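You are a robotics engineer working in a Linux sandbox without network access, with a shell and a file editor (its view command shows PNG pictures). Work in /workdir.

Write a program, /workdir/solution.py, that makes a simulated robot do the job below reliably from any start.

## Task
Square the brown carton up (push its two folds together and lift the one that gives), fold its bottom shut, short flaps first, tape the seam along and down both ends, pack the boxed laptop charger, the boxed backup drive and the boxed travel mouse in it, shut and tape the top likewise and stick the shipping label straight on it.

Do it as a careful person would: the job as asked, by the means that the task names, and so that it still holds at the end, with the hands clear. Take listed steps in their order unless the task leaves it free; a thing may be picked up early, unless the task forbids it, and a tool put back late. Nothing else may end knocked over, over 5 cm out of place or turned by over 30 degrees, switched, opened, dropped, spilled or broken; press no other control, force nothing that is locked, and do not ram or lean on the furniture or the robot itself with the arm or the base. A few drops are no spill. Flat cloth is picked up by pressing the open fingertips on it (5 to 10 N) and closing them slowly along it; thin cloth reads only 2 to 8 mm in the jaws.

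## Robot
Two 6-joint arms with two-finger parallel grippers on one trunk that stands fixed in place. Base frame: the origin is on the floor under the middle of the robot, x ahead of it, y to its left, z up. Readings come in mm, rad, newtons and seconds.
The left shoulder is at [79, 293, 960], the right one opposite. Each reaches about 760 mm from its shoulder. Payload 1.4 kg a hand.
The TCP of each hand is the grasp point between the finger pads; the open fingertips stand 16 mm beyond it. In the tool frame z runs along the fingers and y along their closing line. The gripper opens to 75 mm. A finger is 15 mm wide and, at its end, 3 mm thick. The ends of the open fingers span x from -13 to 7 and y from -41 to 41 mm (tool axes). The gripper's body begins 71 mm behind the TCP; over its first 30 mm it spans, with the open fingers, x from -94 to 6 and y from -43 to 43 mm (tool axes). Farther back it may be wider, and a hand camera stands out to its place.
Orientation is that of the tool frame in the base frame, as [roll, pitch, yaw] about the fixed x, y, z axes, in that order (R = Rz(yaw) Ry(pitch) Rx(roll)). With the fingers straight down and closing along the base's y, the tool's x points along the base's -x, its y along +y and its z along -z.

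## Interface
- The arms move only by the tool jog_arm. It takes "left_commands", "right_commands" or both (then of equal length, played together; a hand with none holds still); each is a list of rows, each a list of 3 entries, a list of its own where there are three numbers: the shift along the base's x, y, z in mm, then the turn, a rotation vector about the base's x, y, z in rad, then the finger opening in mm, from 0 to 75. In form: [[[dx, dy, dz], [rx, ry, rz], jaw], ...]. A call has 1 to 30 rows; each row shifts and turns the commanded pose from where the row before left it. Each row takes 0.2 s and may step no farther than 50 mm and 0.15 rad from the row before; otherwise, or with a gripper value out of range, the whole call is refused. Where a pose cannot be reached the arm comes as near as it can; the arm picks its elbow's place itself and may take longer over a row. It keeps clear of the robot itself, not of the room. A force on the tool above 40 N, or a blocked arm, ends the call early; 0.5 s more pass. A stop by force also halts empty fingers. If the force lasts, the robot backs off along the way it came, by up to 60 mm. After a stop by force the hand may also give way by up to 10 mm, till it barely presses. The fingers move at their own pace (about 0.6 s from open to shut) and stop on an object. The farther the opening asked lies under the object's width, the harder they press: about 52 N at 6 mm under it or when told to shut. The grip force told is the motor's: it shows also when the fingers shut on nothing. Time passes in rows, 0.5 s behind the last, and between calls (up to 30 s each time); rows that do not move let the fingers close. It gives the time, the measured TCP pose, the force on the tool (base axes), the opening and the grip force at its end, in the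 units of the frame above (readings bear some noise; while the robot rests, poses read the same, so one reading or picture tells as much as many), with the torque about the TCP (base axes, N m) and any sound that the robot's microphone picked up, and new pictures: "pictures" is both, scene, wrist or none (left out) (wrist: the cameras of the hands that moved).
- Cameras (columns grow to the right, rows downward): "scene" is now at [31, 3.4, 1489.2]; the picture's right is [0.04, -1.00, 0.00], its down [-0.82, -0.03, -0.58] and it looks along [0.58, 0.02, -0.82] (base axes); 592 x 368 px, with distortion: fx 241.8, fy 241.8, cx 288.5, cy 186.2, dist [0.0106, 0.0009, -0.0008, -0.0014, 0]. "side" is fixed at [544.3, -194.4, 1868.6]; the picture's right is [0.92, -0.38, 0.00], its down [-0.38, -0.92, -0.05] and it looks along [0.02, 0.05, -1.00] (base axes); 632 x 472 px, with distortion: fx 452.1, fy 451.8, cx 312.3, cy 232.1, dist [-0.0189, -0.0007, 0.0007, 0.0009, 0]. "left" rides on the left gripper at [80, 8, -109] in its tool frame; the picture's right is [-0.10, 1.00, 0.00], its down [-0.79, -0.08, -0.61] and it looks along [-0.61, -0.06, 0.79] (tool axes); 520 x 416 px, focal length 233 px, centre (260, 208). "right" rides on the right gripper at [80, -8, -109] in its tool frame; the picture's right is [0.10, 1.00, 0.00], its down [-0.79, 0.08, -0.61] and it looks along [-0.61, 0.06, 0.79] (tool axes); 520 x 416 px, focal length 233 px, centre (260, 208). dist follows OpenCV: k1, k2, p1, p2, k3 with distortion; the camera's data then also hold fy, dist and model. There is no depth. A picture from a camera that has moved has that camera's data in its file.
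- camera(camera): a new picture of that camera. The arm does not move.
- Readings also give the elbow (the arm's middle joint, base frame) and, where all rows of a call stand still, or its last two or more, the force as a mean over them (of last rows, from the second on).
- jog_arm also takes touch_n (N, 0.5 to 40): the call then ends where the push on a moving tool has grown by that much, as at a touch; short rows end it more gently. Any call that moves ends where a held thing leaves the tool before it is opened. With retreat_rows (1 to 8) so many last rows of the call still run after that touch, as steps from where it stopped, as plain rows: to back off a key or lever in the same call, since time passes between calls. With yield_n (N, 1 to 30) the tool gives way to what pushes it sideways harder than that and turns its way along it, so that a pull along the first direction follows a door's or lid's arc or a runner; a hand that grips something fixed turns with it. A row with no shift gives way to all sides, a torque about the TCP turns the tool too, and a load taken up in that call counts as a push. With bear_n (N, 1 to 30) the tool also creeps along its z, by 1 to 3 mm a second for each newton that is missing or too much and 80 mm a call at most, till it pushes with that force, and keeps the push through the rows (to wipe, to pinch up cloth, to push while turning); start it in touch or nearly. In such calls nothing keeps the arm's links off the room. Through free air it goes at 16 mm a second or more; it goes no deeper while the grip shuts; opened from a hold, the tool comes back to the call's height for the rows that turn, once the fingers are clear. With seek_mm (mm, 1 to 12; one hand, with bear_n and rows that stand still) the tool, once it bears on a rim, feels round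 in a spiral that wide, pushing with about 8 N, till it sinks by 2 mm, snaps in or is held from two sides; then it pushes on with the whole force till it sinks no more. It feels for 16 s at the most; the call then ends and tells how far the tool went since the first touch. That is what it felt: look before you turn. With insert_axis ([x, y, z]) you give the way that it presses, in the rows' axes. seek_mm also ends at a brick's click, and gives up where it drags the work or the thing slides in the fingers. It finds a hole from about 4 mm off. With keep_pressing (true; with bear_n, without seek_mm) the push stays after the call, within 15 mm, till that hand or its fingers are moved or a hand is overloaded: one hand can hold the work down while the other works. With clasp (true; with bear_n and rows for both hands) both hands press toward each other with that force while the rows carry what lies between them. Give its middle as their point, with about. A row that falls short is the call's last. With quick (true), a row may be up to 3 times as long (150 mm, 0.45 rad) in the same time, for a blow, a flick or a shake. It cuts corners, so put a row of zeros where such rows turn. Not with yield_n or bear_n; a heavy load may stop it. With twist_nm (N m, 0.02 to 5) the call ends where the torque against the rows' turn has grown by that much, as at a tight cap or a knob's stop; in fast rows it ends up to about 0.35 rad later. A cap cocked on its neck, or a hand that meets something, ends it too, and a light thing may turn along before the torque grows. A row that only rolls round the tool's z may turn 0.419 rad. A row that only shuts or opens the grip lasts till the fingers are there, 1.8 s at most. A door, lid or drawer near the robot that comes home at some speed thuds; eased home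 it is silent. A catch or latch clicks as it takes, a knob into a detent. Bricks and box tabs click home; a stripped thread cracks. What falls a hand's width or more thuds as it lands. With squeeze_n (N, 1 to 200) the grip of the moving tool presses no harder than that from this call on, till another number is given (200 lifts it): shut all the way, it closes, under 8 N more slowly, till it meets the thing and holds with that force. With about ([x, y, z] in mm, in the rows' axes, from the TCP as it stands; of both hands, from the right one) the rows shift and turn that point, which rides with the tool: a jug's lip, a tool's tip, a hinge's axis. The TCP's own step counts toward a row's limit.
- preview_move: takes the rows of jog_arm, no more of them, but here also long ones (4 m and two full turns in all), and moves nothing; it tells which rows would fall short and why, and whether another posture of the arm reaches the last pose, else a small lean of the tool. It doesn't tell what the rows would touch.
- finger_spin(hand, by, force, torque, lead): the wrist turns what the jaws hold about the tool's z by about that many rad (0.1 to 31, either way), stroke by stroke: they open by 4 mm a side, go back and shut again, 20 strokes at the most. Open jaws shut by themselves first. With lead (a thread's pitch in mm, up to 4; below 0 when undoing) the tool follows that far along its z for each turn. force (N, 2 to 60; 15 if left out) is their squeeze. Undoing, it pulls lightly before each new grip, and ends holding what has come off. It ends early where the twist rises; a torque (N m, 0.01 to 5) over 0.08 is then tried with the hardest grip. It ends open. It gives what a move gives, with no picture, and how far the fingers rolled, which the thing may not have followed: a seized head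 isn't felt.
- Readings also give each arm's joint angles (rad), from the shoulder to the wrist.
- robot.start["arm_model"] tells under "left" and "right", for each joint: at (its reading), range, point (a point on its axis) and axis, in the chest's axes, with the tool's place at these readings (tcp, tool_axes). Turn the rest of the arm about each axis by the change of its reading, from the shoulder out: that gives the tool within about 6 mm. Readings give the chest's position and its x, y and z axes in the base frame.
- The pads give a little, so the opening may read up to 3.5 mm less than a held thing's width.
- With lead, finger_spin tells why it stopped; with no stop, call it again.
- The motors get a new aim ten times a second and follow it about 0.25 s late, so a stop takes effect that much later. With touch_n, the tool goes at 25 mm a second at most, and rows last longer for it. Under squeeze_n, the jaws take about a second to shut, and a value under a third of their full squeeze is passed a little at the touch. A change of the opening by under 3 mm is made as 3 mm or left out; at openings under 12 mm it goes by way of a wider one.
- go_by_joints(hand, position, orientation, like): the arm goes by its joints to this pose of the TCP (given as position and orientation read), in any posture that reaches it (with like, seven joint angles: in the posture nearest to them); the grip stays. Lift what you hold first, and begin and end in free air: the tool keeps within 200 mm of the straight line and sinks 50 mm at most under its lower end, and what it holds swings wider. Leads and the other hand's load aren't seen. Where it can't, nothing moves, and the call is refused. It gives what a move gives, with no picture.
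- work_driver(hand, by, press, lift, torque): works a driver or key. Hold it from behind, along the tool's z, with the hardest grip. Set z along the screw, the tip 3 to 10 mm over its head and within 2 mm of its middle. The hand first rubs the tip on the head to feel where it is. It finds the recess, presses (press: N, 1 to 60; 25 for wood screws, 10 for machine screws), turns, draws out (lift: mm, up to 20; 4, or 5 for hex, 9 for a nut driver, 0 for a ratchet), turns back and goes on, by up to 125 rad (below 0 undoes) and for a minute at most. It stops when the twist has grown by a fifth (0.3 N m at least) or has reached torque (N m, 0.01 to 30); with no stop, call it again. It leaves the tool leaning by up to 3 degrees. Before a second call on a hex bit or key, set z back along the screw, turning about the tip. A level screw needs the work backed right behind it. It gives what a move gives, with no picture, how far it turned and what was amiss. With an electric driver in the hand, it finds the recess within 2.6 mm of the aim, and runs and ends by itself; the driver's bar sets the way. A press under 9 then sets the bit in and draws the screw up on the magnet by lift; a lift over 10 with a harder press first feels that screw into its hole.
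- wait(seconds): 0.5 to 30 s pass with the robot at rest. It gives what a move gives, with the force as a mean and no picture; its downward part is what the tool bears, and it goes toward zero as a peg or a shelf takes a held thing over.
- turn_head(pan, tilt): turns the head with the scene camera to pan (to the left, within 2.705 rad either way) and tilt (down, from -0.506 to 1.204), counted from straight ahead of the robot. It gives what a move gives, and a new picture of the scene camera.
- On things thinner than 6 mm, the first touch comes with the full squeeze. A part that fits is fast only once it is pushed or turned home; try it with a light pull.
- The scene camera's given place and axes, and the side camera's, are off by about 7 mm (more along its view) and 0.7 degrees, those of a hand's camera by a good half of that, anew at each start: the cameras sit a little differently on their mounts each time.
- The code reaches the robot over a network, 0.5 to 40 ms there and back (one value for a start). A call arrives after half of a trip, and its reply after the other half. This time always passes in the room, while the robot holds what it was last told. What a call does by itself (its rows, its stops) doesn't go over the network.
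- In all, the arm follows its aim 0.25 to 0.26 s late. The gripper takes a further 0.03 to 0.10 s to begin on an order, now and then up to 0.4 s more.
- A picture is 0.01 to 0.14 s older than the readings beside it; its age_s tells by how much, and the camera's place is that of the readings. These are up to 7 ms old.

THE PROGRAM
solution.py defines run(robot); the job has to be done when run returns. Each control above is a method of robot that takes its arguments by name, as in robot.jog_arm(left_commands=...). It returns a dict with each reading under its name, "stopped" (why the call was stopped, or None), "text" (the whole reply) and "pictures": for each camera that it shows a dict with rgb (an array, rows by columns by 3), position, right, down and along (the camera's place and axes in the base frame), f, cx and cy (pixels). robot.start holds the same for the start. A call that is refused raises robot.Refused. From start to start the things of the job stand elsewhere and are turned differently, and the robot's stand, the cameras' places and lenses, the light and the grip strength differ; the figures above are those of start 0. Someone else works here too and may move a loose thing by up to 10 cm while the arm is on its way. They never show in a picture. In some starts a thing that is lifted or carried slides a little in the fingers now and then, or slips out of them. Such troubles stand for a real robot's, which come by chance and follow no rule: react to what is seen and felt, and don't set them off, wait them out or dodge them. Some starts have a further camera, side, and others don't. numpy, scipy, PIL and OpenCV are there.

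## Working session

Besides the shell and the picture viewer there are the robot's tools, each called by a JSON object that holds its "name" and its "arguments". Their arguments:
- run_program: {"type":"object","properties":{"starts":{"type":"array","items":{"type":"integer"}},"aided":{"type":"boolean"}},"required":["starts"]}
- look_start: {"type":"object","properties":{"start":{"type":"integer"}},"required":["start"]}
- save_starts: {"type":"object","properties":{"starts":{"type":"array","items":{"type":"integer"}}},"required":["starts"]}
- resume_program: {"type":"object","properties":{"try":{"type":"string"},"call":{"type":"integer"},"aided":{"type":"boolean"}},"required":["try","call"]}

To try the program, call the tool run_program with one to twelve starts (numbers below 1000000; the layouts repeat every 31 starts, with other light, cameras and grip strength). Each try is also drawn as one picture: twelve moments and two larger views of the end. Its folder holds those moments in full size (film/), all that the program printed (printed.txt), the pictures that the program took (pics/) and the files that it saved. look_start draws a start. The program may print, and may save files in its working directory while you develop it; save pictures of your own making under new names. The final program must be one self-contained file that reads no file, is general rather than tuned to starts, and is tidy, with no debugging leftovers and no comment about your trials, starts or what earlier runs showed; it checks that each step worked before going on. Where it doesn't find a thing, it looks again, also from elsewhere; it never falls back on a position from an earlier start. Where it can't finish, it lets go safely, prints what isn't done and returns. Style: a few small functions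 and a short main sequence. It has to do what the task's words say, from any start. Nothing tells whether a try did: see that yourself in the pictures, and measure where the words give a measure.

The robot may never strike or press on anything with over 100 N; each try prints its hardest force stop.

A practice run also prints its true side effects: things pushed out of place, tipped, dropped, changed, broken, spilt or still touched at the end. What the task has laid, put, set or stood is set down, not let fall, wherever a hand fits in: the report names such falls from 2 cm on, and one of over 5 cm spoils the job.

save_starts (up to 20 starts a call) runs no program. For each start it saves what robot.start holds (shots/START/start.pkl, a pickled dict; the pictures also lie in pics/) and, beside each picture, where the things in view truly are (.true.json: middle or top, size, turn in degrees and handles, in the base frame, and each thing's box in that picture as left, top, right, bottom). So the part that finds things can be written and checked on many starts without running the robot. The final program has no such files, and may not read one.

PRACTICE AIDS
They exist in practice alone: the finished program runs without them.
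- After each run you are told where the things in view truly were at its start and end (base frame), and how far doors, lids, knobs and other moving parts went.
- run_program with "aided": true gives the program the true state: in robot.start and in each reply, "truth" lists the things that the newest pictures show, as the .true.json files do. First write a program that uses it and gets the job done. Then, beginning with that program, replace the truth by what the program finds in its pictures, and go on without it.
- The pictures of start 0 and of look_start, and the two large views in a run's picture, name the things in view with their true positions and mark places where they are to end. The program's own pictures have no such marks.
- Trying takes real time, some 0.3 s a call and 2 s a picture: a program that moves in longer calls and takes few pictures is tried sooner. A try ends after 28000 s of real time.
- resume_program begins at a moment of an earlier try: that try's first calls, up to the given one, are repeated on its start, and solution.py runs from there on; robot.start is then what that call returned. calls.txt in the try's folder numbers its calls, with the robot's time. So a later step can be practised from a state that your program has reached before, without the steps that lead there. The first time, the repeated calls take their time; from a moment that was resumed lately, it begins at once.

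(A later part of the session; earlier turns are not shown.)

```bash
cd /workdir && wc -l src/*.py && cat src/10_base.py src/40_arms.py
```

```text
  149 src/10_base.py
  320 src/20_sight.py
   84 src/30_things.py
  156 src/40_arms.py
  143 src/45_plan.py
   91 src/50_survey.py
   36 src/60_gun.py
  126 src/62_square.py
  182 src/64_flaps.py
  131 src/66_tape.py
   62 src/68_turn.py
  102 src/70_pack.py
 1582 total
"""Square up a flat carton, shut and tape its bottom, pack it, shut and tape its top, label it.

Lengths are in mm, forces in N, angles in degrees (joint angles and rotation vectors in rad).
"""
import re
from collections import namedtuple
from functools import cache, partial
from itertools import cycle, product

import cv2
import numpy as np
from scipy.spatial.distance import cdist
from scipy.spatial.transform import Rotation

X, Y, Z = np.eye(3)
ZERO = np.zeros(3)
HANDS = ('left', 'right')
CAMERAS = ('scene', *HANDS)
BENCH, ROOM_LEFT = 740.0, 480.0


class Trouble(Exception):
    """A step did not work."""


def succeeds(step, *arguments):
    try:
        step(*arguments)
    except Trouble:
        return False
    return True


# ---------------------------------------------------------------- geometry

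def unit(v):
    return np.asarray(v, float) / np.linalg.norm(v)


def rot(vector):
    return cv2.Rodrigues(np.asarray(vector, float))[0]


def rotvec(matrix):
    return Rotation.from_matrix(matrix).as_rotvec()


def turn(axis, degrees):
    return rot(np.asarray(axis) * np.radians(degrees))


def mix(a, b, degrees):
    """Direction a, swung by an angle toward the perpendicular direction b."""
    return a * np.cos(np.radians(degrees)) + b * np.sin(np.radians(degrees))


def level(heading):
    return mix(X, Y, heading)


def heading_of(v):
    return np.degrees(np.arctan2(v[1], v[0]))


def wrap(degrees, period=360):
    return (degrees + period / 2) % period - period / 2


def on_bench(p, height=0.0):
    return np.array([p[0], p[1], BENCH + height])


def frame(fingers, camera_side):
    """Tool frame with the fingers along one direction and the camera toward another."""
    z = unit(fingers)
    x = unit(camera_side - z * (z @ camera_side))
    return np.column_stack([x, np.cross(z, x), z])


def reaching(heading, slope, roll=0.0):
    """Tool frame whose fingers point along a heading and down by a slope, camera below."""
    ahead = level(heading)
    return frame(mix(ahead, -Z, slope), mix(-Z, -ahead, slope)) @ turn(Z, roll)


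# ---------------------------------------------------------------- the arms' build

JOINT_MIN = np.array([-2.583, -1.536, 0.035, -1.536, 0.035, -2.059])
JOINT_MAX = np.array([3.019, 2.059, 3.054, 1.536, 3.107, 2.059])
JOINT_SWEEP = np.array([450, 300, 300, 250, 200, 100])
STIFFNESS = np.array([330e3, 400e3, 280e3, 14e3, 12e3, 10e3])
LINKS = np.array([[0, 0, 0], [20, 0, 0], [20, 0, 264], [265, 0, 324], [339, 0, 324],
                  [374.3, 0, 324], [505.3, 0, 280.0]])
LINK_WEIGHTS, FLEX = [0, 0, 12, 5, 4.5, 8, 3], 1.05e-6
SIDE = {'left': 1, 'right': -1}
TIP = np.array([-3, 0, 16.0])


def shoulder(hand):
    return np.array([60, 300 * SIDE[hand], 960.0])


def forward(hand, joints):
    """Points on the six joint axes and the TCP, the tool frame, and the axes."""
    side = SIDE[hand]
    points = LINKS + shoulder(hand)
    axes = np.array([-side * Z, Y, Y, Y, side * Z, -side * X])
    tool = np.column_stack([-Z, Y, X])
    for j, angle in enumerate(joints - np.array([0, 0, np.pi / 2, 0, np.pi / 2, 0])):
        step = rot(axes[j] * angle)
        points[j + 1:] = points[j] + (points[j + 1:] - points[j]) @ step.T
        axes[j + 1:] = axes[j + 1:] @ step.T
        tool = step @ tool
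    return points, tool, axes


def inverse(hand, tcp, tool):
    """Joint angles for a pose, and the room (degrees, or mm / 2 of reach) left to the limits."""
    side = SIDE[hand]
    wrist = tcp - tool @ [44, 0, 166.3] - shoulder(hand)
    swing = np.arctan2(wrist[1], wrist[0])
    local = rot(-swing * Z) @ tool
    pitch = np.arctan2(-local[2, 2], local[0, 2])
    pitch += 2 * np.pi * (pitch < -2)
    yaw = np.arcsin(np.clip(local[1, 2], -1, 1))
    out = np.hypot(wrist[0], wrist[1]) - 20 - 74 * np.cos(pitch)
    up = wrist[2] + 74 * np.sin(pitch)
    upper, fore, span = 264, np.hypot(245, 60), np.hypot(out, up)
    bend = np.arccos(np.clip((span ** 2 + upper ** 2 - fore ** 2) / (2 * span * upper), -1, 1))
    lift = np.arctan2(out, up) - bend
    dip = np.arctan2(upper * np.cos(lift) - up, out - upper * np.sin(lift)) + np.arctan2(60, 245)
    rest = (rot(pitch * Y) @ rot(yaw * Z)).T @ local
    joints = np.array([-side * swing, lift, dip - lift + np.pi / 2, pitch - dip,
                       np.pi / 2 + side * yaw, -side * np.arctan2(rest[2, 1], rest[1, 1])])
    room = np.degrees(min((joints - JOINT_MIN).min(), (JOINT_MAX - joints).min()))
    return joints, min(room, (upper + fore - span) / 2)


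def droop(hand, joints):
    """How far the links bend under their own weight, as joint angles."""
    points, _, axes = forward(hand, joints)
    moments = np.cross(points[None] - points[:6, None], -Z) * np.triu([LINK_WEIGHTS] * 6)[..., None]
    return FLEX * (axes * moments.sum(1)).sum(1)


def true_arm(hand, joints, errors):
    """Like forward, for an arm whose errors are six joint offsets and a shift."""
    points, tool, axes = forward(hand, joints + errors[:6] + droop(hand, joints))
    return points + errors[6:9], tool, axes


# ---------------------------------------------------------------- moving the arms

Aim = namedtuple('Aim', 'point tool jaw force at', defaults=(None, ZERO, TIP))
Aim.__doc__ = 'The tool point at goes to point and exerts force there; jaw None leaves the grip.'
Load = namedtuple('Load', 'weight middle bulk', defaults=(0.0, ZERO, ZERO[None]))
Load.__doc__ = 'What a hand holds: its weight, its middle and points that outline it, in the tool frame.'
GIVE = np.r_[[0.28] * 3, [0.03] * 3]
REST = np.array([0.0, -0.3, 1.35, 0.55, 1.57, 0.0])


def tcp_of(aim):
    return aim.point - aim.tool @ aim.at


def aim_of(hand, joints):
    points, tool, _ = forward(hand, joints)
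    return Aim(points[-1] + tool @ TIP, tool)


def between(a, b, share):
    start = tcp_of(a) + a.tool @ b.at
    return Aim(start + share * (b.point - start), rot(share * rotvec(b.tool @ a.tool.T)) @ a.tool,
               b.jaw, a.force + share * (b.force - a.force), b.at)


class Bot:
    """The robot, with its arms' errors taken out as far as the pictures have shown them."""

    def __init__(self, robot):
        self.robot, self.reply, self.belief = robot, robot.start, Belief()
        self.belief.set('scene', 0, HEAD_SIGMA)
        self.mounts, self.sent, self.aims, self.bench_colours = {}, {}, {}, {}
        self.jaws, self.heard = dict.fromkeys(HANDS, 75.0), []
        self.loads = dict.fromkeys(HANDS, Load())
        for hand in HANDS:
            self.belief.set(hand, 0, ARM_SIGMA)
            self.take_up(hand)
            (tcp, tool), (eye, axes) = self.sent[hand], camera_pose(robot.start['pictures'][hand])
            self.mounts[hand] = tool.T @ (eye - tcp), tool.T @ axes

    def note(self, *words):
        pass

    def take_up(self, hand):
        """Go on from where the hand has got to."""
        self.sent[hand] = (np.array(self.reply[hand + '_position'], float),
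                           Rotation.from_euler('xyz', self.reply[hand + '_orientation']).as_matrix())
        self.aims[hand] = self.where(hand)

    def readings(self, hand):
        return np.delete(self.reply[hand + '_joint angles'], 2)

    def joints(self, hand):
        """The joint readings, less what the links give under load."""
        return self.readings(hand) - GIVE * (inverse(hand, *self.sent[hand])[0] - self.readings(hand))

    def where(self, hand, at=TIP):
        points, tool, _ = true_arm(hand, self.joints(hand), self.belief[hand])
        return Aim(points[-1] + tool @ at, tool, at=at)

    def gap(self, hand):
        return self.reply[hand + '_finger_gap']

    def force(self, hand):
        return np.array(self.reply.get(hand + '_mean force', self.reply[hand + '_contact_force']))

    def shifted(self, hand, shift=ZERO, **changes):
        return self.aims[hand]._replace(point=self.aims[hand].point + shift, **{'jaw': None, **changes})

    def command(self, hand, aim):
        """The joint command that brings the true tool to the aim, bearing its force and load."""
        errors = self.belief[hand]
        joints = inverse(hand, tcp_of(aim) - errors[6:9], aim.tool)[0]
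        points, _, axes = forward(hand, joints)
        weight, middle, _ = self.loads[hand]
        moments = (np.cross(aim.point - points[:6], aim.force)
                   + np.cross(tcp_of(aim) + aim.tool @ middle - points[:6], weight * Z))
        bearing = (1 + GIVE) * (axes * moments).sum(1) / STIFFNESS
        return joints - errors[:6] - droop(hand, joints) + bearing

    def move(self, speed=25, swing=0.11, hold=1, squeeze=None, **paths):
        """Move the named hands in step, on straight lines through an aim or a list of aims."""
        paths = {hand: path if isinstance(path, list) else [path] for hand, path in paths.items()}
        steps = {hand: [] for hand in paths}
        for stage in zip(*paths.values()):
            legs = [(hand, self.aims[hand], goal) for hand, goal in zip(paths, stage)]
            count = int(max(max(np.linalg.norm(b.point - between(a, b, 0).point) / speed,
                                np.linalg.norm(rotvec(b.tool @ a.tool.T)) / swing,
                                np.linalg.norm(b.force - a.force) / 4) for _, a, b in legs) + 0.999) or 1
            for hand, a, b in legs:
                steps[hand] += [(self.command(hand, between(a, b, (k + 1) / count)), b.jaw) for k in range(count)]
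                self.aims[hand] = b
        self.play(steps, hold, **({'squeeze_n': squeeze} if squeeze else {}))

    def arrive(self, hand, aim, speed=10):
        """Move to an aim, and lead the command on by what the joints' friction has left; gives that lead."""
        self.move(speed, **{hand: aim})
        lead = np.clip(0.8 * (aim.point - self.where(hand, aim.at).point), -8, 8)
        if np.linalg.norm(lead) > 2:
            self.move(**{hand: self.shifted(hand, lead)})
        return lead

    def travel(self, hold=1, **goals):
        """Move the named hands through free air by their joints, to aims or joint angles."""
        legs = {}
        for hand, goal in goals.items():
            goal = goal if isinstance(goal, Aim) else aim_of(hand, goal)
            legs[hand] = inverse(hand, *self.sent[hand])[0], self.command(hand, goal), goal.jaw
            self.aims[hand] = goal
        count = int(max(abs(b - a) @ [9, 6, 6, 5, 5, 4] for a, b, _ in legs.values()) * 0.8) + 2
        shares = (1 - np.cos(np.pi * np.arange(1, count + 1) / count)) / 4 + np.arange(1, count + 1) / count / 2
        self.play({hand: [(a + share * (b - a), jaw) for share in shares]
                   for hand, (a, b, jaw) in legs.items()}, hold)

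    def grip(self, hand, jaw, squeeze=200):
        self.move(hold=3 if squeeze == 200 else 7, squeeze=squeeze, **{hand: self.shifted(hand, jaw=jaw)})
        return self.gap(hand)

    def play(self, steps, hold, **options):
        """Send joint commands as rows; a call that is cut short is a trouble."""
        rows = {hand: [] for hand in steps}
        for stage in zip(*steps.values()):
            changes = {}
            for hand, (joints, jaw) in zip(steps, stage):
                points, tool, _ = forward(hand, np.clip(joints, JOINT_MIN + [0, 0, 0.15, 0, 0, 0] + 0.005,
                                                        JOINT_MAX - 0.005))
                changes[hand] = points[-1] - self.sent[hand][0], rotvec(tool @ self.sent[hand][1].T)
                self.sent[hand] = points[-1], tool
                self.jaws[hand] = self.jaws[hand] if jaw is None else float(jaw)
            parts = int(max(max(np.linalg.norm(shift) / 49, np.linalg.norm(spin) / 0.147)
                            for shift, spin in changes.values())) + 1
            for hand, (shift, spin) in changes.items():
                rows[hand] += [[(shift / parts).tolist(), (spin / parts).tolist(), self.jaws[hand]]] * parts
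        for hand in rows:
            rows[hand] += [[[0, 0, 0], [0, 0, 0], self.jaws[hand]]] * hold
        for first in range(0, len(rows[hand]), 30):
            self.reply = self.robot.jog_arm(
                pictures='none', **options, **{hand + '_commands': rows[hand][first:first + 30] for hand in rows})
            self.heard += re.findall(r'\w+', ' '.join(re.findall(r'heard: (.*)', self.reply['text'])))
            if self.reply['stopped'] or 'out of reach' in self.reply['text']:
                for hand in rows:
                    self.take_up(hand)
                raise Trouble(self.reply['stopped'] or 'a pose is out of reach')

    def snap(self, camera):
        picture = self.robot.camera(camera=camera)['pictures'][camera]
        if camera == 'scene':
            view = View(camera, picture)
        else:
            view = View(camera, picture, self.joints(camera), self.mounts[camera])
        view.place(self.belief)
        if camera in self.bench_colours:
            view.classify(self.bench_colours[camera])
        return view
```

```bash
cd /workdir && cat src/45_plan.py src/50_survey.py
```

```text
# ---------------------------------------------------------------- keeping clear

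HAND_BALLS = np.array(
    [[x, side * y, 16 - 87 * t, 3 + 2 * t, side] for t in np.linspace(0.15, 1, 6) for side in (1, -1)
     for x in np.linspace(-9 - 81 * t, 3, 2 + int(4 * t)) for y in {2 + 3 * t, min(27 * t, 20)}]
    + [[x, y, z, 10, 0] for x in range(-84, 0, 20) for y in (-33, 0, 33) for z in (-81, -93)]
    + [[x, y, -72, 2, 0] for x in (-93, 5) for y in range(-42, 43, 21)]
    + [[x, 58 * side, -88, 10, -side] for x in (-84, -60) for side in (1, -1)]
    + [[-44, 0, z, 31, 0] for z in (-115, -140, -166)]
    + [[x, 0, -126, 6, 0] for x in range(0, 61, 15)] + [[86, 0, -124, 17, 0]], float)
RADII = np.r_[HAND_BALLS[:, 3], [28] * 2, [38, 42], [36] * 12]
BERTHS = np.r_[np.maximum(HAND_BALLS[:, 3] + 4, 1.65 * HAND_BALLS[:, 3] - 1), 36, 36, 50, 46, 46, 46, 50, 56, 70, 90, 112,
               112, 90, 80, 80, 80]
FROM_TIP = np.r_[np.clip((TIP[2] - HAND_BALLS[:, 2]) / 100, 0.15, 1), [1] * 16]
FURNITURE = [(Z[None], BENCH, True), (-Y[None], -ROOM_LEFT, False),
             (*faces(slab('dark', np.array([40, 0, 770]), 125 * X, 435 * Y, 85 * Z)), False)]


def balls(hand, aim, jaw):
    """Centres of balls that fill the hand and the arm, and the room to the joints' limits."""
    joints, room = inverse(hand, tcp_of(aim), aim.tool)
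    points, _, axes = forward(hand, joints)
    local = HAND_BALLS[:, :3] + HAND_BALLS[:, 4:] * jaw / 2 * Y
    motor = points[4] + 0.19 * (points[3] - points[4]) + np.outer([52, 76], SIDE[hand] * axes[4])
    return np.vstack([tcp_of(aim) + local @ aim.tool.T, motor, np.linspace(points[4], points[3], 2),
                      np.linspace(points[3], points[2], 7), np.linspace(points[2], points[1], 5)]), room


def obstacles(bot, ignore=(), touched=()):
    """The faces of the things' solids, and whether the fingertips are meant to touch them."""
    return [(*faces(solid), name in touched) for name in bot.belief.shapes if name not in ('mat', *ignore)
            for solid in bot.belief.solids(name)]


def ease(hand, aim, jaw, walls, other=None):
    """How freely the hand stands there: the least of its clearance (mm) and its joints' room."""
    centres, room = balls(hand, aim, jaw)
    gaps = []
    for normals, offsets, touched in walls + FURNITURE:
        gap = (centres @ normals.T - offsets).max(1) - RADII
        gaps.append((gap + 2) / FROM_TIP if touched else gap)
    if other is not None:
        gaps.append((cdist(centres, other[0]) - BERTHS).min(1) - BERTHS)
    return min(2 * room, np.min(gaps))


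def clearance(points, walls):
    return min((points @ normals.T - offsets).max(1).min() for normals, offsets, _ in walls)


def other_hand(hand):
    return HANDS[hand == 'left']


def best_of(options, scores, enough=np.inf):
    """The option whose least score is the highest, or the first that has enough; and that score."""
    best, highest = None, -np.inf
    for option in options:
        least = enough
        for score in scores(option):
            least = min(least, score)
            if least <= highest:
                break
        else:
            best, highest = option, least
        if highest >= enough:
            break
    return best, highest


def choose(bot, hand, plans, scenes, beside=(None,), enough=25, needed=-8):
    """The plan (a list of aims) whose tightest aim is the easiest; earlier plans win ties.

    scenes are the obstacles, and beside the other hand's aims, at each step of a plan.
    """
    mate = other_hand(hand)
    others = [aim and balls(mate, aim, bot.jaws[mate] if aim.jaw is None else aim.jaw) for aim in beside]

    def eases(plan):
        jaw = bot.jaws[hand]
        yield from (2 * inverse(hand, tcp_of(aim), aim.tool)[1] for aim in plan)
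        for aim, walls, other in zip(plan, cycle(scenes), cycle(others)):
            jaw = jaw if aim.jaw is None else aim.jaw
            yield ease(hand, aim, jaw, walls, other)
    best, least = best_of(plans, eases, enough)
    bot.note('ease', hand, round(least), describe(best[0].tool))
    if least < needed:
        raise Trouble(f'the {hand} hand finds no room')
    return best


def describe(tool):
    heading, slope = heading_of(tool[:, 2]), np.degrees(np.arcsin(-tool[2, 2]))
    return round(heading), round(slope), round(heading_of((reaching(heading, slope).T @ tool)[:, 0]))


TOOLS = [reaching(heading, slope, roll) for slope in (60, 70, 50, 80, 40, 30, 20)
         for heading in range(-140, 141, 20) for roll in range(-180, 180, 30)]


def go(bot, hand, goal):
    """Travel through free air to an aim or to joint angles, by the simplest way that is clear."""
    goal = goal if isinstance(goal, Aim) else aim_of(hand, goal)
    start, end = bot.joints(hand), inverse(hand, tcp_of(goal), goal.tool)[0]
    walls, mate, jaw = obstacles(bot), other_hand(hand), max(bot.jaws[hand], goal.jaw or 0)
    other = balls(mate, bot.where(mate), bot.jaws[mate])

    def above(joints):
        points, tool, _ = forward(hand, joints)
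        lifted = [inverse(hand, points[-1] + up * Z - back * tool[:, 2], tool)[0]
                  for up, back in ((80, 0), (50, 60), (150, 30))]
        return [[], *([np.clip(q, JOINT_MIN + 0.05, JOINT_MAX - 0.05)] for q in lifted)]

    @cache
    def leg_ease(a, b):
        stops = np.linspace(a, b, int(abs(np.subtract(a, b)) @ JOINT_SWEEP / 30) + 3)[1:]
        aims = [aim_of(hand, np.clip(q, JOINT_MIN + 0.2, JOINT_MAX - 0.2)) for q in stops]
        return min(min(ease(hand, aim, jaw, walls, other),
                       clearance(tcp_of(aim) + bot.loads[hand].bulk @ aim.tool.T, walls + FURNITURE)) for aim in aims)
    middles = [[], [(start + end) / 2 + [0, -0.3, -0.1, 0.2, 0, 0]], [(start + end) / 4 + REST / 2], [REST],
               [np.r_[q[0], REST[1:3], q[3:]] for q in (start, end)]]
    ways = sorted((a + b + c for a, b, c in product(above(start), middles, above(end))), key=len)
    enough = min(20, *(leg_ease(tuple(q), tuple(q)) for q in (start, end)))

    def eases(way):
        stops = [tuple(q) for q in (start, *way, end)]
        return map(leg_ease, stops, stops[1:])
    best, least = best_of(ways, eases, enough - 1)
    if least < 8: bot.note('way', hand, len(best), round(least), round(enough))  # DEV
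    for joints in best:
        bot.travel(hold=0, **{hand: joints})
    bot.travel(**{hand: goal})


def pointing_at(hand, target, distance):
    """Aims from which the hand's camera has the target in the free half of its picture."""
    straight = heading_of(target - shoulder(hand))
    for slope in (55, 45, 65, 35):
        for heading in straight - SIDE[hand] * np.array([25, 10, 40, -5]):
            tool = reaching(heading, slope)
            yield [Aim(target - tool @ [10, 0, distance], tool, 75)]


# ---------------------------------------------------------------- finding things

LOOKOUTS = {
    'left': [[-0.03, 0.17, 2.35, -0.34, 1.0, -1.58], [0.64, 0.64, 1.41, 0.59, 0.81, -1.64],
             [0.65, 1.04, 0.84, 0.46, 1.23, 0.03], [1.21, 0.63, 1.3, 1.11, 2.16, -1.3],
             [0.98, 1.06, 0.77, 0.91, 2.31, -1.88], [1.0, 1.0, 0.81, 1.01, 2.31, 1.01],
             [0.66, 0.42, 1.81, 0.23, 1.72, 1.69], [0.4, -0.5, 2.54, 0.35, 1.58, 0.11],
             [0.03, 0.64, 1.8, 1.19, 0.57, 1.04]],
    'right': [[0.24, 0.37, 1.76, 0.7, 1.55, 0.54], [0.57, 1.12, 0.78, 1.3, 0.82, 0.99],
              [0.09, 0.38, 1.93, 0.4, 0.84, 1.42], [0.79, 0.51, 1.96, -0.41, 2.04, 1.45],
              [-0.49, -0.04, 2.5, -0.18, 1.44, 0.9], [-0.36, -0.24, 2.64, 0.09, 0.91, -0.82],
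              [0.2, 0.77, 1.14, 1.11, 0.85, -1.86], [-0.37, 0.2, 1.89, 1.07, 1.54, -1.78],
              [0.94, 0.85, 1.26, 0.44, 2.17, -1.37]]}


def look_around(bot):
    """Pictures from the head, and from each hand in postures that span its joints."""
    bot.travel(left=REST, right=REST)
    views = [bot.snap('scene')]
    for hand in HANDS:
        for joints in LOOKOUTS[hand]:
            bot.travel(hold=2, **{hand: np.array(joints)})
            views.append(bot.snap(hand))
        bot.travel(**{hand: REST})
    return views


SOUGHT = {
    'mat': (mat_shape, 0, range(-45, 45, 3)),
    'carton': (flat_shape, 8, range(-150, 30, 3)),
    'gun': (gun_shape, 48, range(-180, 180, 6)),
    'feeder': (feeder_shape, 75, range(-174, 0, 6)),
    **{name: (partial(item_shape, name), size[3] - 4, range(0, 180, 6)) for name, size in ITEMS.items()}}


def find(bot, views, name):
    """Search the pictures for a thing, and believe it to be where it shows best."""
    shape, height, turns = SOUGHT[name]
    pose, score = search(views, shape, height, turns)
    bot.belief.set(name, pose, [10, 10, 6], shape)
    return score


def survey(bot, views):
    for camera in CAMERAS:
        bot.bench_colours[camera] = np.median([v.bench_colour() for v in views if v.camera == camera], 0)
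    for view in views:
        view.classify(bot.bench_colours[view.camera])
    scores = {name: find(bot, views[:1], name) for name in ('mat', 'carton')}
    refine(bot.belief, views, (32, 24, 16, 10, 6), rough=True)
    scores.update({name: find(bot, views, name) for name in ('gun', 'feeder', *ITEMS)})
    bot.belief.set('carton', [*bot.belief['carton'], 2], [10, 10, 6, 0.3], tube_shape)
    return scores, refine(bot.belief, views, (12, 8, 6, 4, 4))


def watch(bot, name, target, slack, distance=260):
    """Look at a thing that may have moved by about slack, from the head and both hands."""
    bot.belief.loosen(name, slack)
    for hand in HANDS:
        go(bot, hand, REST)
    views = [bot.snap('scene')]
    for hand in HANDS:
        go(bot, hand, choose(bot, hand, pointing_at(hand, target, distance), [obstacles(bot)],
                             [bot.where(other_hand(hand))])[0])
    bot.move(hold=1, **{hand: bot.shifted(hand) for hand in HANDS})
    views += [bot.snap(hand) for hand in HANDS]
    refine(bot.belief, views, (40, 28, 20, 14), [name], rough=True)
    return views, refine(bot.belief, views, (10, 6, 4, 4), ['mat', name])[name]


def glance(bot, cameras, name, slack, reaches=(16, 10, 6, 4)):
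    """Correct the belief by pictures from where the hands are."""
    bot.belief.loosen(name, slack)
    return refine(bot.belief, [bot.snap(camera) for camera in cameras], reaches)[name]


def relocate(bot, name, cameras):
    """Look for a loose thing again, wherever it may be now; tells whether it is still where it was."""
    views, before = [bot.snap(camera) for camera in cameras], bot.belief[name]
    pose, score = search(views, *SOUGHT[name])
    period = 180 if name in ITEMS else 360
    there = np.hypot(*(pose - before)[:2]) < 14 and abs(wrap(pose[2] - before[2], period)) < 14
    if there:
        bot.belief.loosen(name, [3, 3, 3])
    else:
        bot.belief.set(name, pose, [10, 10, 6], SOUGHT[name][0])
    fit = refine(bot.belief, views, (14, 9, 6, 4))[name]
    bot.note('relocate', name, there, round(score, 2), round(fit, 2), before, bot.belief[name])
    return there
```

```bash
cd /workdir && cat src/30_things.py src/60_gun.py src/62_square.py
```

```text
# ---------------------------------------------------------------- the things' shapes

ITEMS = {'charger': ('blue', 120, 55, 34), 'drive': ('green', 100, 52, 24), 'mouse': ('orange', 95, 56, 36)}
LONG, SHORT, FLAP, BOARD = 210.0, 150.0, 76.0, 3.5
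WALL = 91.0
UPSIDE_DOWN, UPRIGHT = WALL + FLAP, WALL + BOARD


def placed(pose):
    """Origin on the bench and the two level axes of a pose [x, y, turn, ...]."""
    return on_bench(pose), level(pose[2]), level(pose[2] + 90)


def mat_shape(pose):
    origin, u, v = placed(pose)
    return [slab('mat', origin, 179.7 * u, 179.7 * v, 0.1 * Z)]


def item_shape(name, pose):
    colour, length, width, height = ITEMS[name]
    origin, u, v = placed(pose)
    return [slab(colour, origin, (length - 0.7) / 2 * u, (width - 0.7) / 2 * v, (height - 0.5) * Z)]


def creases(pose):
    """The four creases of the lying carton [x, y, turn, opening]: the low fold first, the high third."""
    origin, u, _ = placed(pose)
    low, up = origin - LONG / 2 * u + BOARD * Z, SHORT * mix(u, Z, pose[3])
    return [low, low + LONG * u, low + LONG * u + up, low + up]


def tube_shape(pose):
    """The carton lying on a long wall; its bottom flaps point toward -v."""
    v, corners, solids = placed(pose)[2], creases(pose), []
    for k, (a, b) in enumerate(zip(corners, corners[1:] + corners[:1])):
        along, half = unit(b - a), WALL / 2 - 4 * (k % 2)
        skin = BOARD * np.cross(v, along)
        solids.append(slab('card', (a + b) / 2, (b - a) / 2, half * v, skin))
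        solids.append(slab('card', (a + b) / 2, (b - a) / 2 - 3 * along, (half + FLAP) * v, skin))
    return solids


def flat_shape(pose):
    return tube_shape([*pose[:3], 2])


def hinges(rim, pose):
    """Middle, half length and inward direction of the upper hinges of the standing carton.

    The pose is [x, y, turn, skew, then the four flaps' angles]; turn is the heading of its
    left end, and the hinges come in the order left, right, near, far.
    """
    middle, along, across = on_bench(pose, rim), level(pose[2]), level(pose[2] - 90 + pose[3])
    ends = [(middle + side * (LONG + BOARD) / 2 * along - 4 * Z, SHORT / 2 * across, side * np.cross(across, Z))
            for side in (1, -1)]
    return ends + [(middle - side * (SHORT + BOARD) / 2 * across, LONG / 2 * along, side * np.cross(along, Z))
                   for side in (1, -1)]


def box_shape(rim, pose):
    solids = []
    for (middle, half, inward), angle in zip(hinges(rim, pose), pose[4:]):
        drop, flap = (middle[2] - BENCH) / 2 * Z, FLAP / 2 * mix(Z, inward, angle)
        skin = BOARD * mix(-inward, Z, angle)
        solids.append(slab('card', middle - drop + BOARD / 2 * inward, half, drop, -BOARD * inward))
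        solids.append(slab('card', middle + flap - skin / 2, half - 3 * unit(half), flap, skin))
    return solids


def gun_shape(pose):
    """The tape gun on its side, about the roll's middle; u runs from the handle to the roller."""
    origin, u, v = placed(pose)
    ring = np.array([mix(u, v, angle) for angle in range(0, 360, 20)])
    return [prism('tape', origin + 4 * Z + 54 * ring, 50 * Z), prism('red', origin + 53 * Z + 38.3 * ring, 2 * Z),
            slab('red', origin - 127 * u - 26.5 * v + 14 * Z, 64 * u, 10.5 * v, 30 * Z)]


def feeder_shape(pose):
    """The label feeder and the label on it, about the label's middle; u runs across the label."""
    origin, u, v = placed(pose)
    return [slab('dark', origin + 26 * v, 60 * u, 59 * v, 74 * Z),
            slab('white', origin + 75 * Z, 38.5 * u, 57.5 * v, 0.1 * Z)]


# ---------------------------------------------------------------- handling the tape gun

HANDLE, ROLLER, GUN_MIDDLE = np.array([[-106, -26.5, 0], [103, -60, 0], [-16, -6.5, 0]])
GUN_WEIGHT, GUN_PARTS = 4.5, (((-60, 118), (-74, 54), (-30, 30)), ((-192, -60), (-38, -15), (-17, 17)))
CARRY_GRASP, WORK_GRASP = reaching(0, 80), reaching(0, 70, 180)


def gun_aim(pose, grasp, lift=0.0, jaw=None):
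    """The hand round the handle of a gun that lies at pose."""
    axes = turn(Z, pose[2])
    return Aim(on_bench(pose, 29 + lift) + axes @ HANDLE, axes @ grasp, jaw, at=ZERO)


def take_gun(bot, grasp):
    go(bot, 'right', gun_aim(bot.belief['gun'], grasp, 85, 60))
    bot.note('gun fit', glance(bot, ['right'], 'gun', [3, 3, 2]))
    pose = bot.belief['gun']
    bot.move(15, right=[gun_aim(pose, grasp, 40), gun_aim(pose, grasp)])
    if not 17 < bot.grip('right', 0) < 27:
        raise Trouble('the tape gun is not in the hand')
    bot.belief.drop('gun')
    bulk = np.vstack([list(product(*part)) for part in GUN_PARTS])
    bot.loads['right'] = Load(GUN_WEIGHT, (GUN_MIDDLE - HANDLE) @ grasp, (bulk - HANDLE) @ grasp)
    bot.move(15, right=gun_aim(pose, grasp, 45))


def lay_gun(bot, grasp, pose):
    bot.move(20, right=gun_aim(pose, grasp, 45))
    bot.move(8, right=gun_aim(pose, grasp, 1))
    bot.loads['right'] = Load()
    bot.move(hold=2, right=gun_aim(pose, grasp))
    bot.grip('right', 60)
    bot.belief.set('gun', pose, [4, 4, 3], gun_shape)
    bot.move(20, right=gun_aim(pose, grasp, 85))


# ---------------------------------------------------------------- squaring the carton up

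def lower_tip(tool, jaw):
    return TIP - (jaw / 2 + 3) * Y * np.sign(tool[2, 1])


def toward_low_fold(pose, slope):
    """Frame of the right hand as it works on the high fold."""
    heading = min(pose[2] + 180, 72)
    return frame(mix(level(heading), -Z, slope), level(heading + 90))


def stop_low_fold(bot):
    """Stand the left fingertips on the bench, as a stop for the low fold."""
    pose = bot.belief['carton']
    _, u, v = placed(pose)
    tool = frame(mix(u, -Z, 55), -v)
    stop = Aim(on_bench(creases(pose)[0] - 11 * u), tool, 0, at=lower_tip(tool, 0))
    go(bot, 'left', stop._replace(point=stop.point + 70 * Z))
    bot.move(15, left=stop._replace(point=stop.point + 6 * Z))
    bot.move(5, left=stop._replace(force=-3 * Z))
    bot.move(left=stop._replace(force=6 * u - 16 * Z))


def crack(bot, push):
    """Push the high fold toward the stop with a finger's edge, and lift it till the carton gives."""
    pose = bot.belief['carton']
    u = level(pose[2])
    high, tool = creases(pose)[2], toward_low_fold(pose, 55)
    under = lower_tip(tool, 0)
    edge, beside = 2 * TIP - under, on_bench(high + 18 * u)
    go(bot, 'right', Aim(beside + 70 * Z, tool, 0, at=under))
    bot.move(15, right=Aim(beside + 6 * Z, tool, at=under))
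    bot.move(5, right=Aim(beside - 3 * Z, tool, None, -2 * Z, under))
    height = high[2] + 0.5 + bot.where('right', under).point[2] - BENCH
    for _ in range(4):
        bot.move(12, hold=0, right=Aim(high + 30 * u + Z, tool, at=edge))
        bot.move(7, right=[Aim(high + out * u, tool, at=edge) for out in (25, -15)])
        miss = bot.where('right', edge).point[2] - height
        if abs(miss) < 1.3:
            break
        high[2] -= 0.8 * miss
    for force in (7, push):
        start = bot.where('right', edge).point
        bot.move(right=Aim(start, tool, None, -force * u - Z, edge))
    for angle in (8, 14, 20, 26, 36, 46):
        given = np.linalg.norm(bot.where('right', edge).point - start + 360 * u) < 349
        if angle < 30 or given:
            point = start + SHORT * (mix(u, Z, angle) - mix(u, Z, 2))
            bot.move(8, right=Aim(point, tool, None, -(6 if given else push) * mix(u, Z, angle / 2.5), edge))
    bot.move(12, right=Aim(start + 8 * u + 25 * Z, tool, at=edge))
    bot.move(right=Aim(start + 30 * u + 80 * Z, tool, 34, at=edge))
    bot.belief.mean[bot.belief.slots['carton'][3]] = 16 if given else 2
    glance(bot, ['right'], 'carton', [5, 5, 2, 6], (30, 20, 12, 6, 4))
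    bot.note('cracked', given, bot.belief['carton'])
    return bot.belief['carton'][3] > 7


def fold_over(bot):
    """Fork the high fold and swing it up and well past square, so that it springs back to square."""
    pose = bot.belief['carton']
    u = level(pose[2])
    foot = creases(pose)[1]

    def fork(angle, force, out=0):
        slope = max(50, np.degrees(np.arccos(0.65 * np.sin(np.radians(angle)))) * (angle > 90))
        tool = toward_low_fold(pose, slope)
        point = foot + (153 - min(22, 4 + angle / 2)) * mix(u, Z, angle) + 2 * mix(-Z, u, angle)
        return Aim(point + out * u, tool, 34, force, lower_tip(tool, 28))
    bot.move(15, right=[fork(pose[3], ZERO, 25), fork(pose[3], ZERO), fork(pose[3], -5 * u)])
    bot.move(10, right=[fork(angle, -5 * u) for angle in np.linspace(pose[3], 75, 5)[1:]]
             + [fork(90, -4 * u - 8 * Z)])
    bot.move(left=bot.shifted('left', -6 * u + 4 * Z, force=ZERO))
    bot.move(left=bot.shifted('left', -70 * u + 100 * Z))
    go(bot, 'left', REST)
    bot.move(10, right=[fork(angle, -2 * u - 12 * Z) for angle in (105, 120, 130, 140)])
    bot.show('over')
    bot.move(12, right=[fork(angle, -6 * Z) for angle in (125, 110, 95)] + [fork(88, ZERO)])
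    bot.move(15, right=bot.shifted('right', 60 * u + 45 * Z))
    bot.belief.mean[bot.belief.slots['carton'][3]] = 87
    bot.note('tube', watch(bot, 'carton', on_bench(pose, 80), [10, 10, 5, 5])[1], bot.belief['carton'])


def tip_up(bot, hinge, ahead, place, height):
    """Lift the lying carton by the upper long flap that points at the robot, and stand it on its far end.

    height is that of the flap's hinge once the carton stands.
    """
    onward, width = level(place[2] - 90), SHORT + 1.5 * BOARD

    def tilted(angle):
        return on_bench(place) + (26 - width / 2) * onward + turn(np.cross(onward, Z), angle) @ (width * onward + height * Z)
    stages = [(hinge - 85 * ahead + 30 * Z, ahead, 35), (hinge - 75 * ahead - 12 * Z, ahead, 32),
              (hinge - 12 * Z, ahead, 32), (hinge, ahead, 32), (hinge + 50 * Z + 10 * ahead, ahead, 55),
              (tilted(35) + 16 * Z, onward, 72), *((tilted(angle), onward, 72) for angle in (31, 20, 11, 1)),
              (tilted(1) + 70 * Z - 45 * onward, onward, 72)]

    def path(lean, side):
        return [Aim(hinge - 42 * mix(way, -Z, slope), frame(mix(mix(way, -Z, slope), np.cross(way, Z), lean),
                                                            side * np.cross(way, Z)), at=ZERO) for hinge, way, slope in stages]
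    go(bot, 'left', REST)
    aims = choose(bot, 'right', (path(lean, side) for lean in (0, 15, -15, 30, -30) for side in (1, -1)),
                  [obstacles(bot, ['carton'])], enough=14)
    go(bot, 'right', aims[0]._replace(jaw=75))
    bot.move(15, right=aims[1:4])
    if not 0.7 < bot.grip('right', 0) < 8:
        raise Trouble('the flap is not in the fingers')
    bot.move(12, right=aims[4])
    bot.move(12, hold=2, right=aims[5])
    bot.move(8, right=aims[6:8])
    bot.grip('right', 30)
    bot.move(8, right=aims[8:10])
    bot.grip('right', 45)
    bot.move(15, right=aims[10])
    bot.belief.set('carton', [*place, 0, 0, 0, 0, -5], [1] * 8, partial(box_shape, height))


def stand_tube(bot, place):
    """Stand the squared carton on its top flaps; it sways as it is set down."""
    pose = bot.belief['carton']
    ahead, sway = placed(pose)[2], -30 * level(place[2])
    hinge = np.mean(creases(pose)[2:], 0) + BOARD / 2 * Z - WALL / 2 * ahead
    tip_up(bot, hinge, ahead, np.add(place, sway), UPSIDE_DOWN)
    bot.belief.mean[bot.belief.slots['carton'][:3]] = place
```

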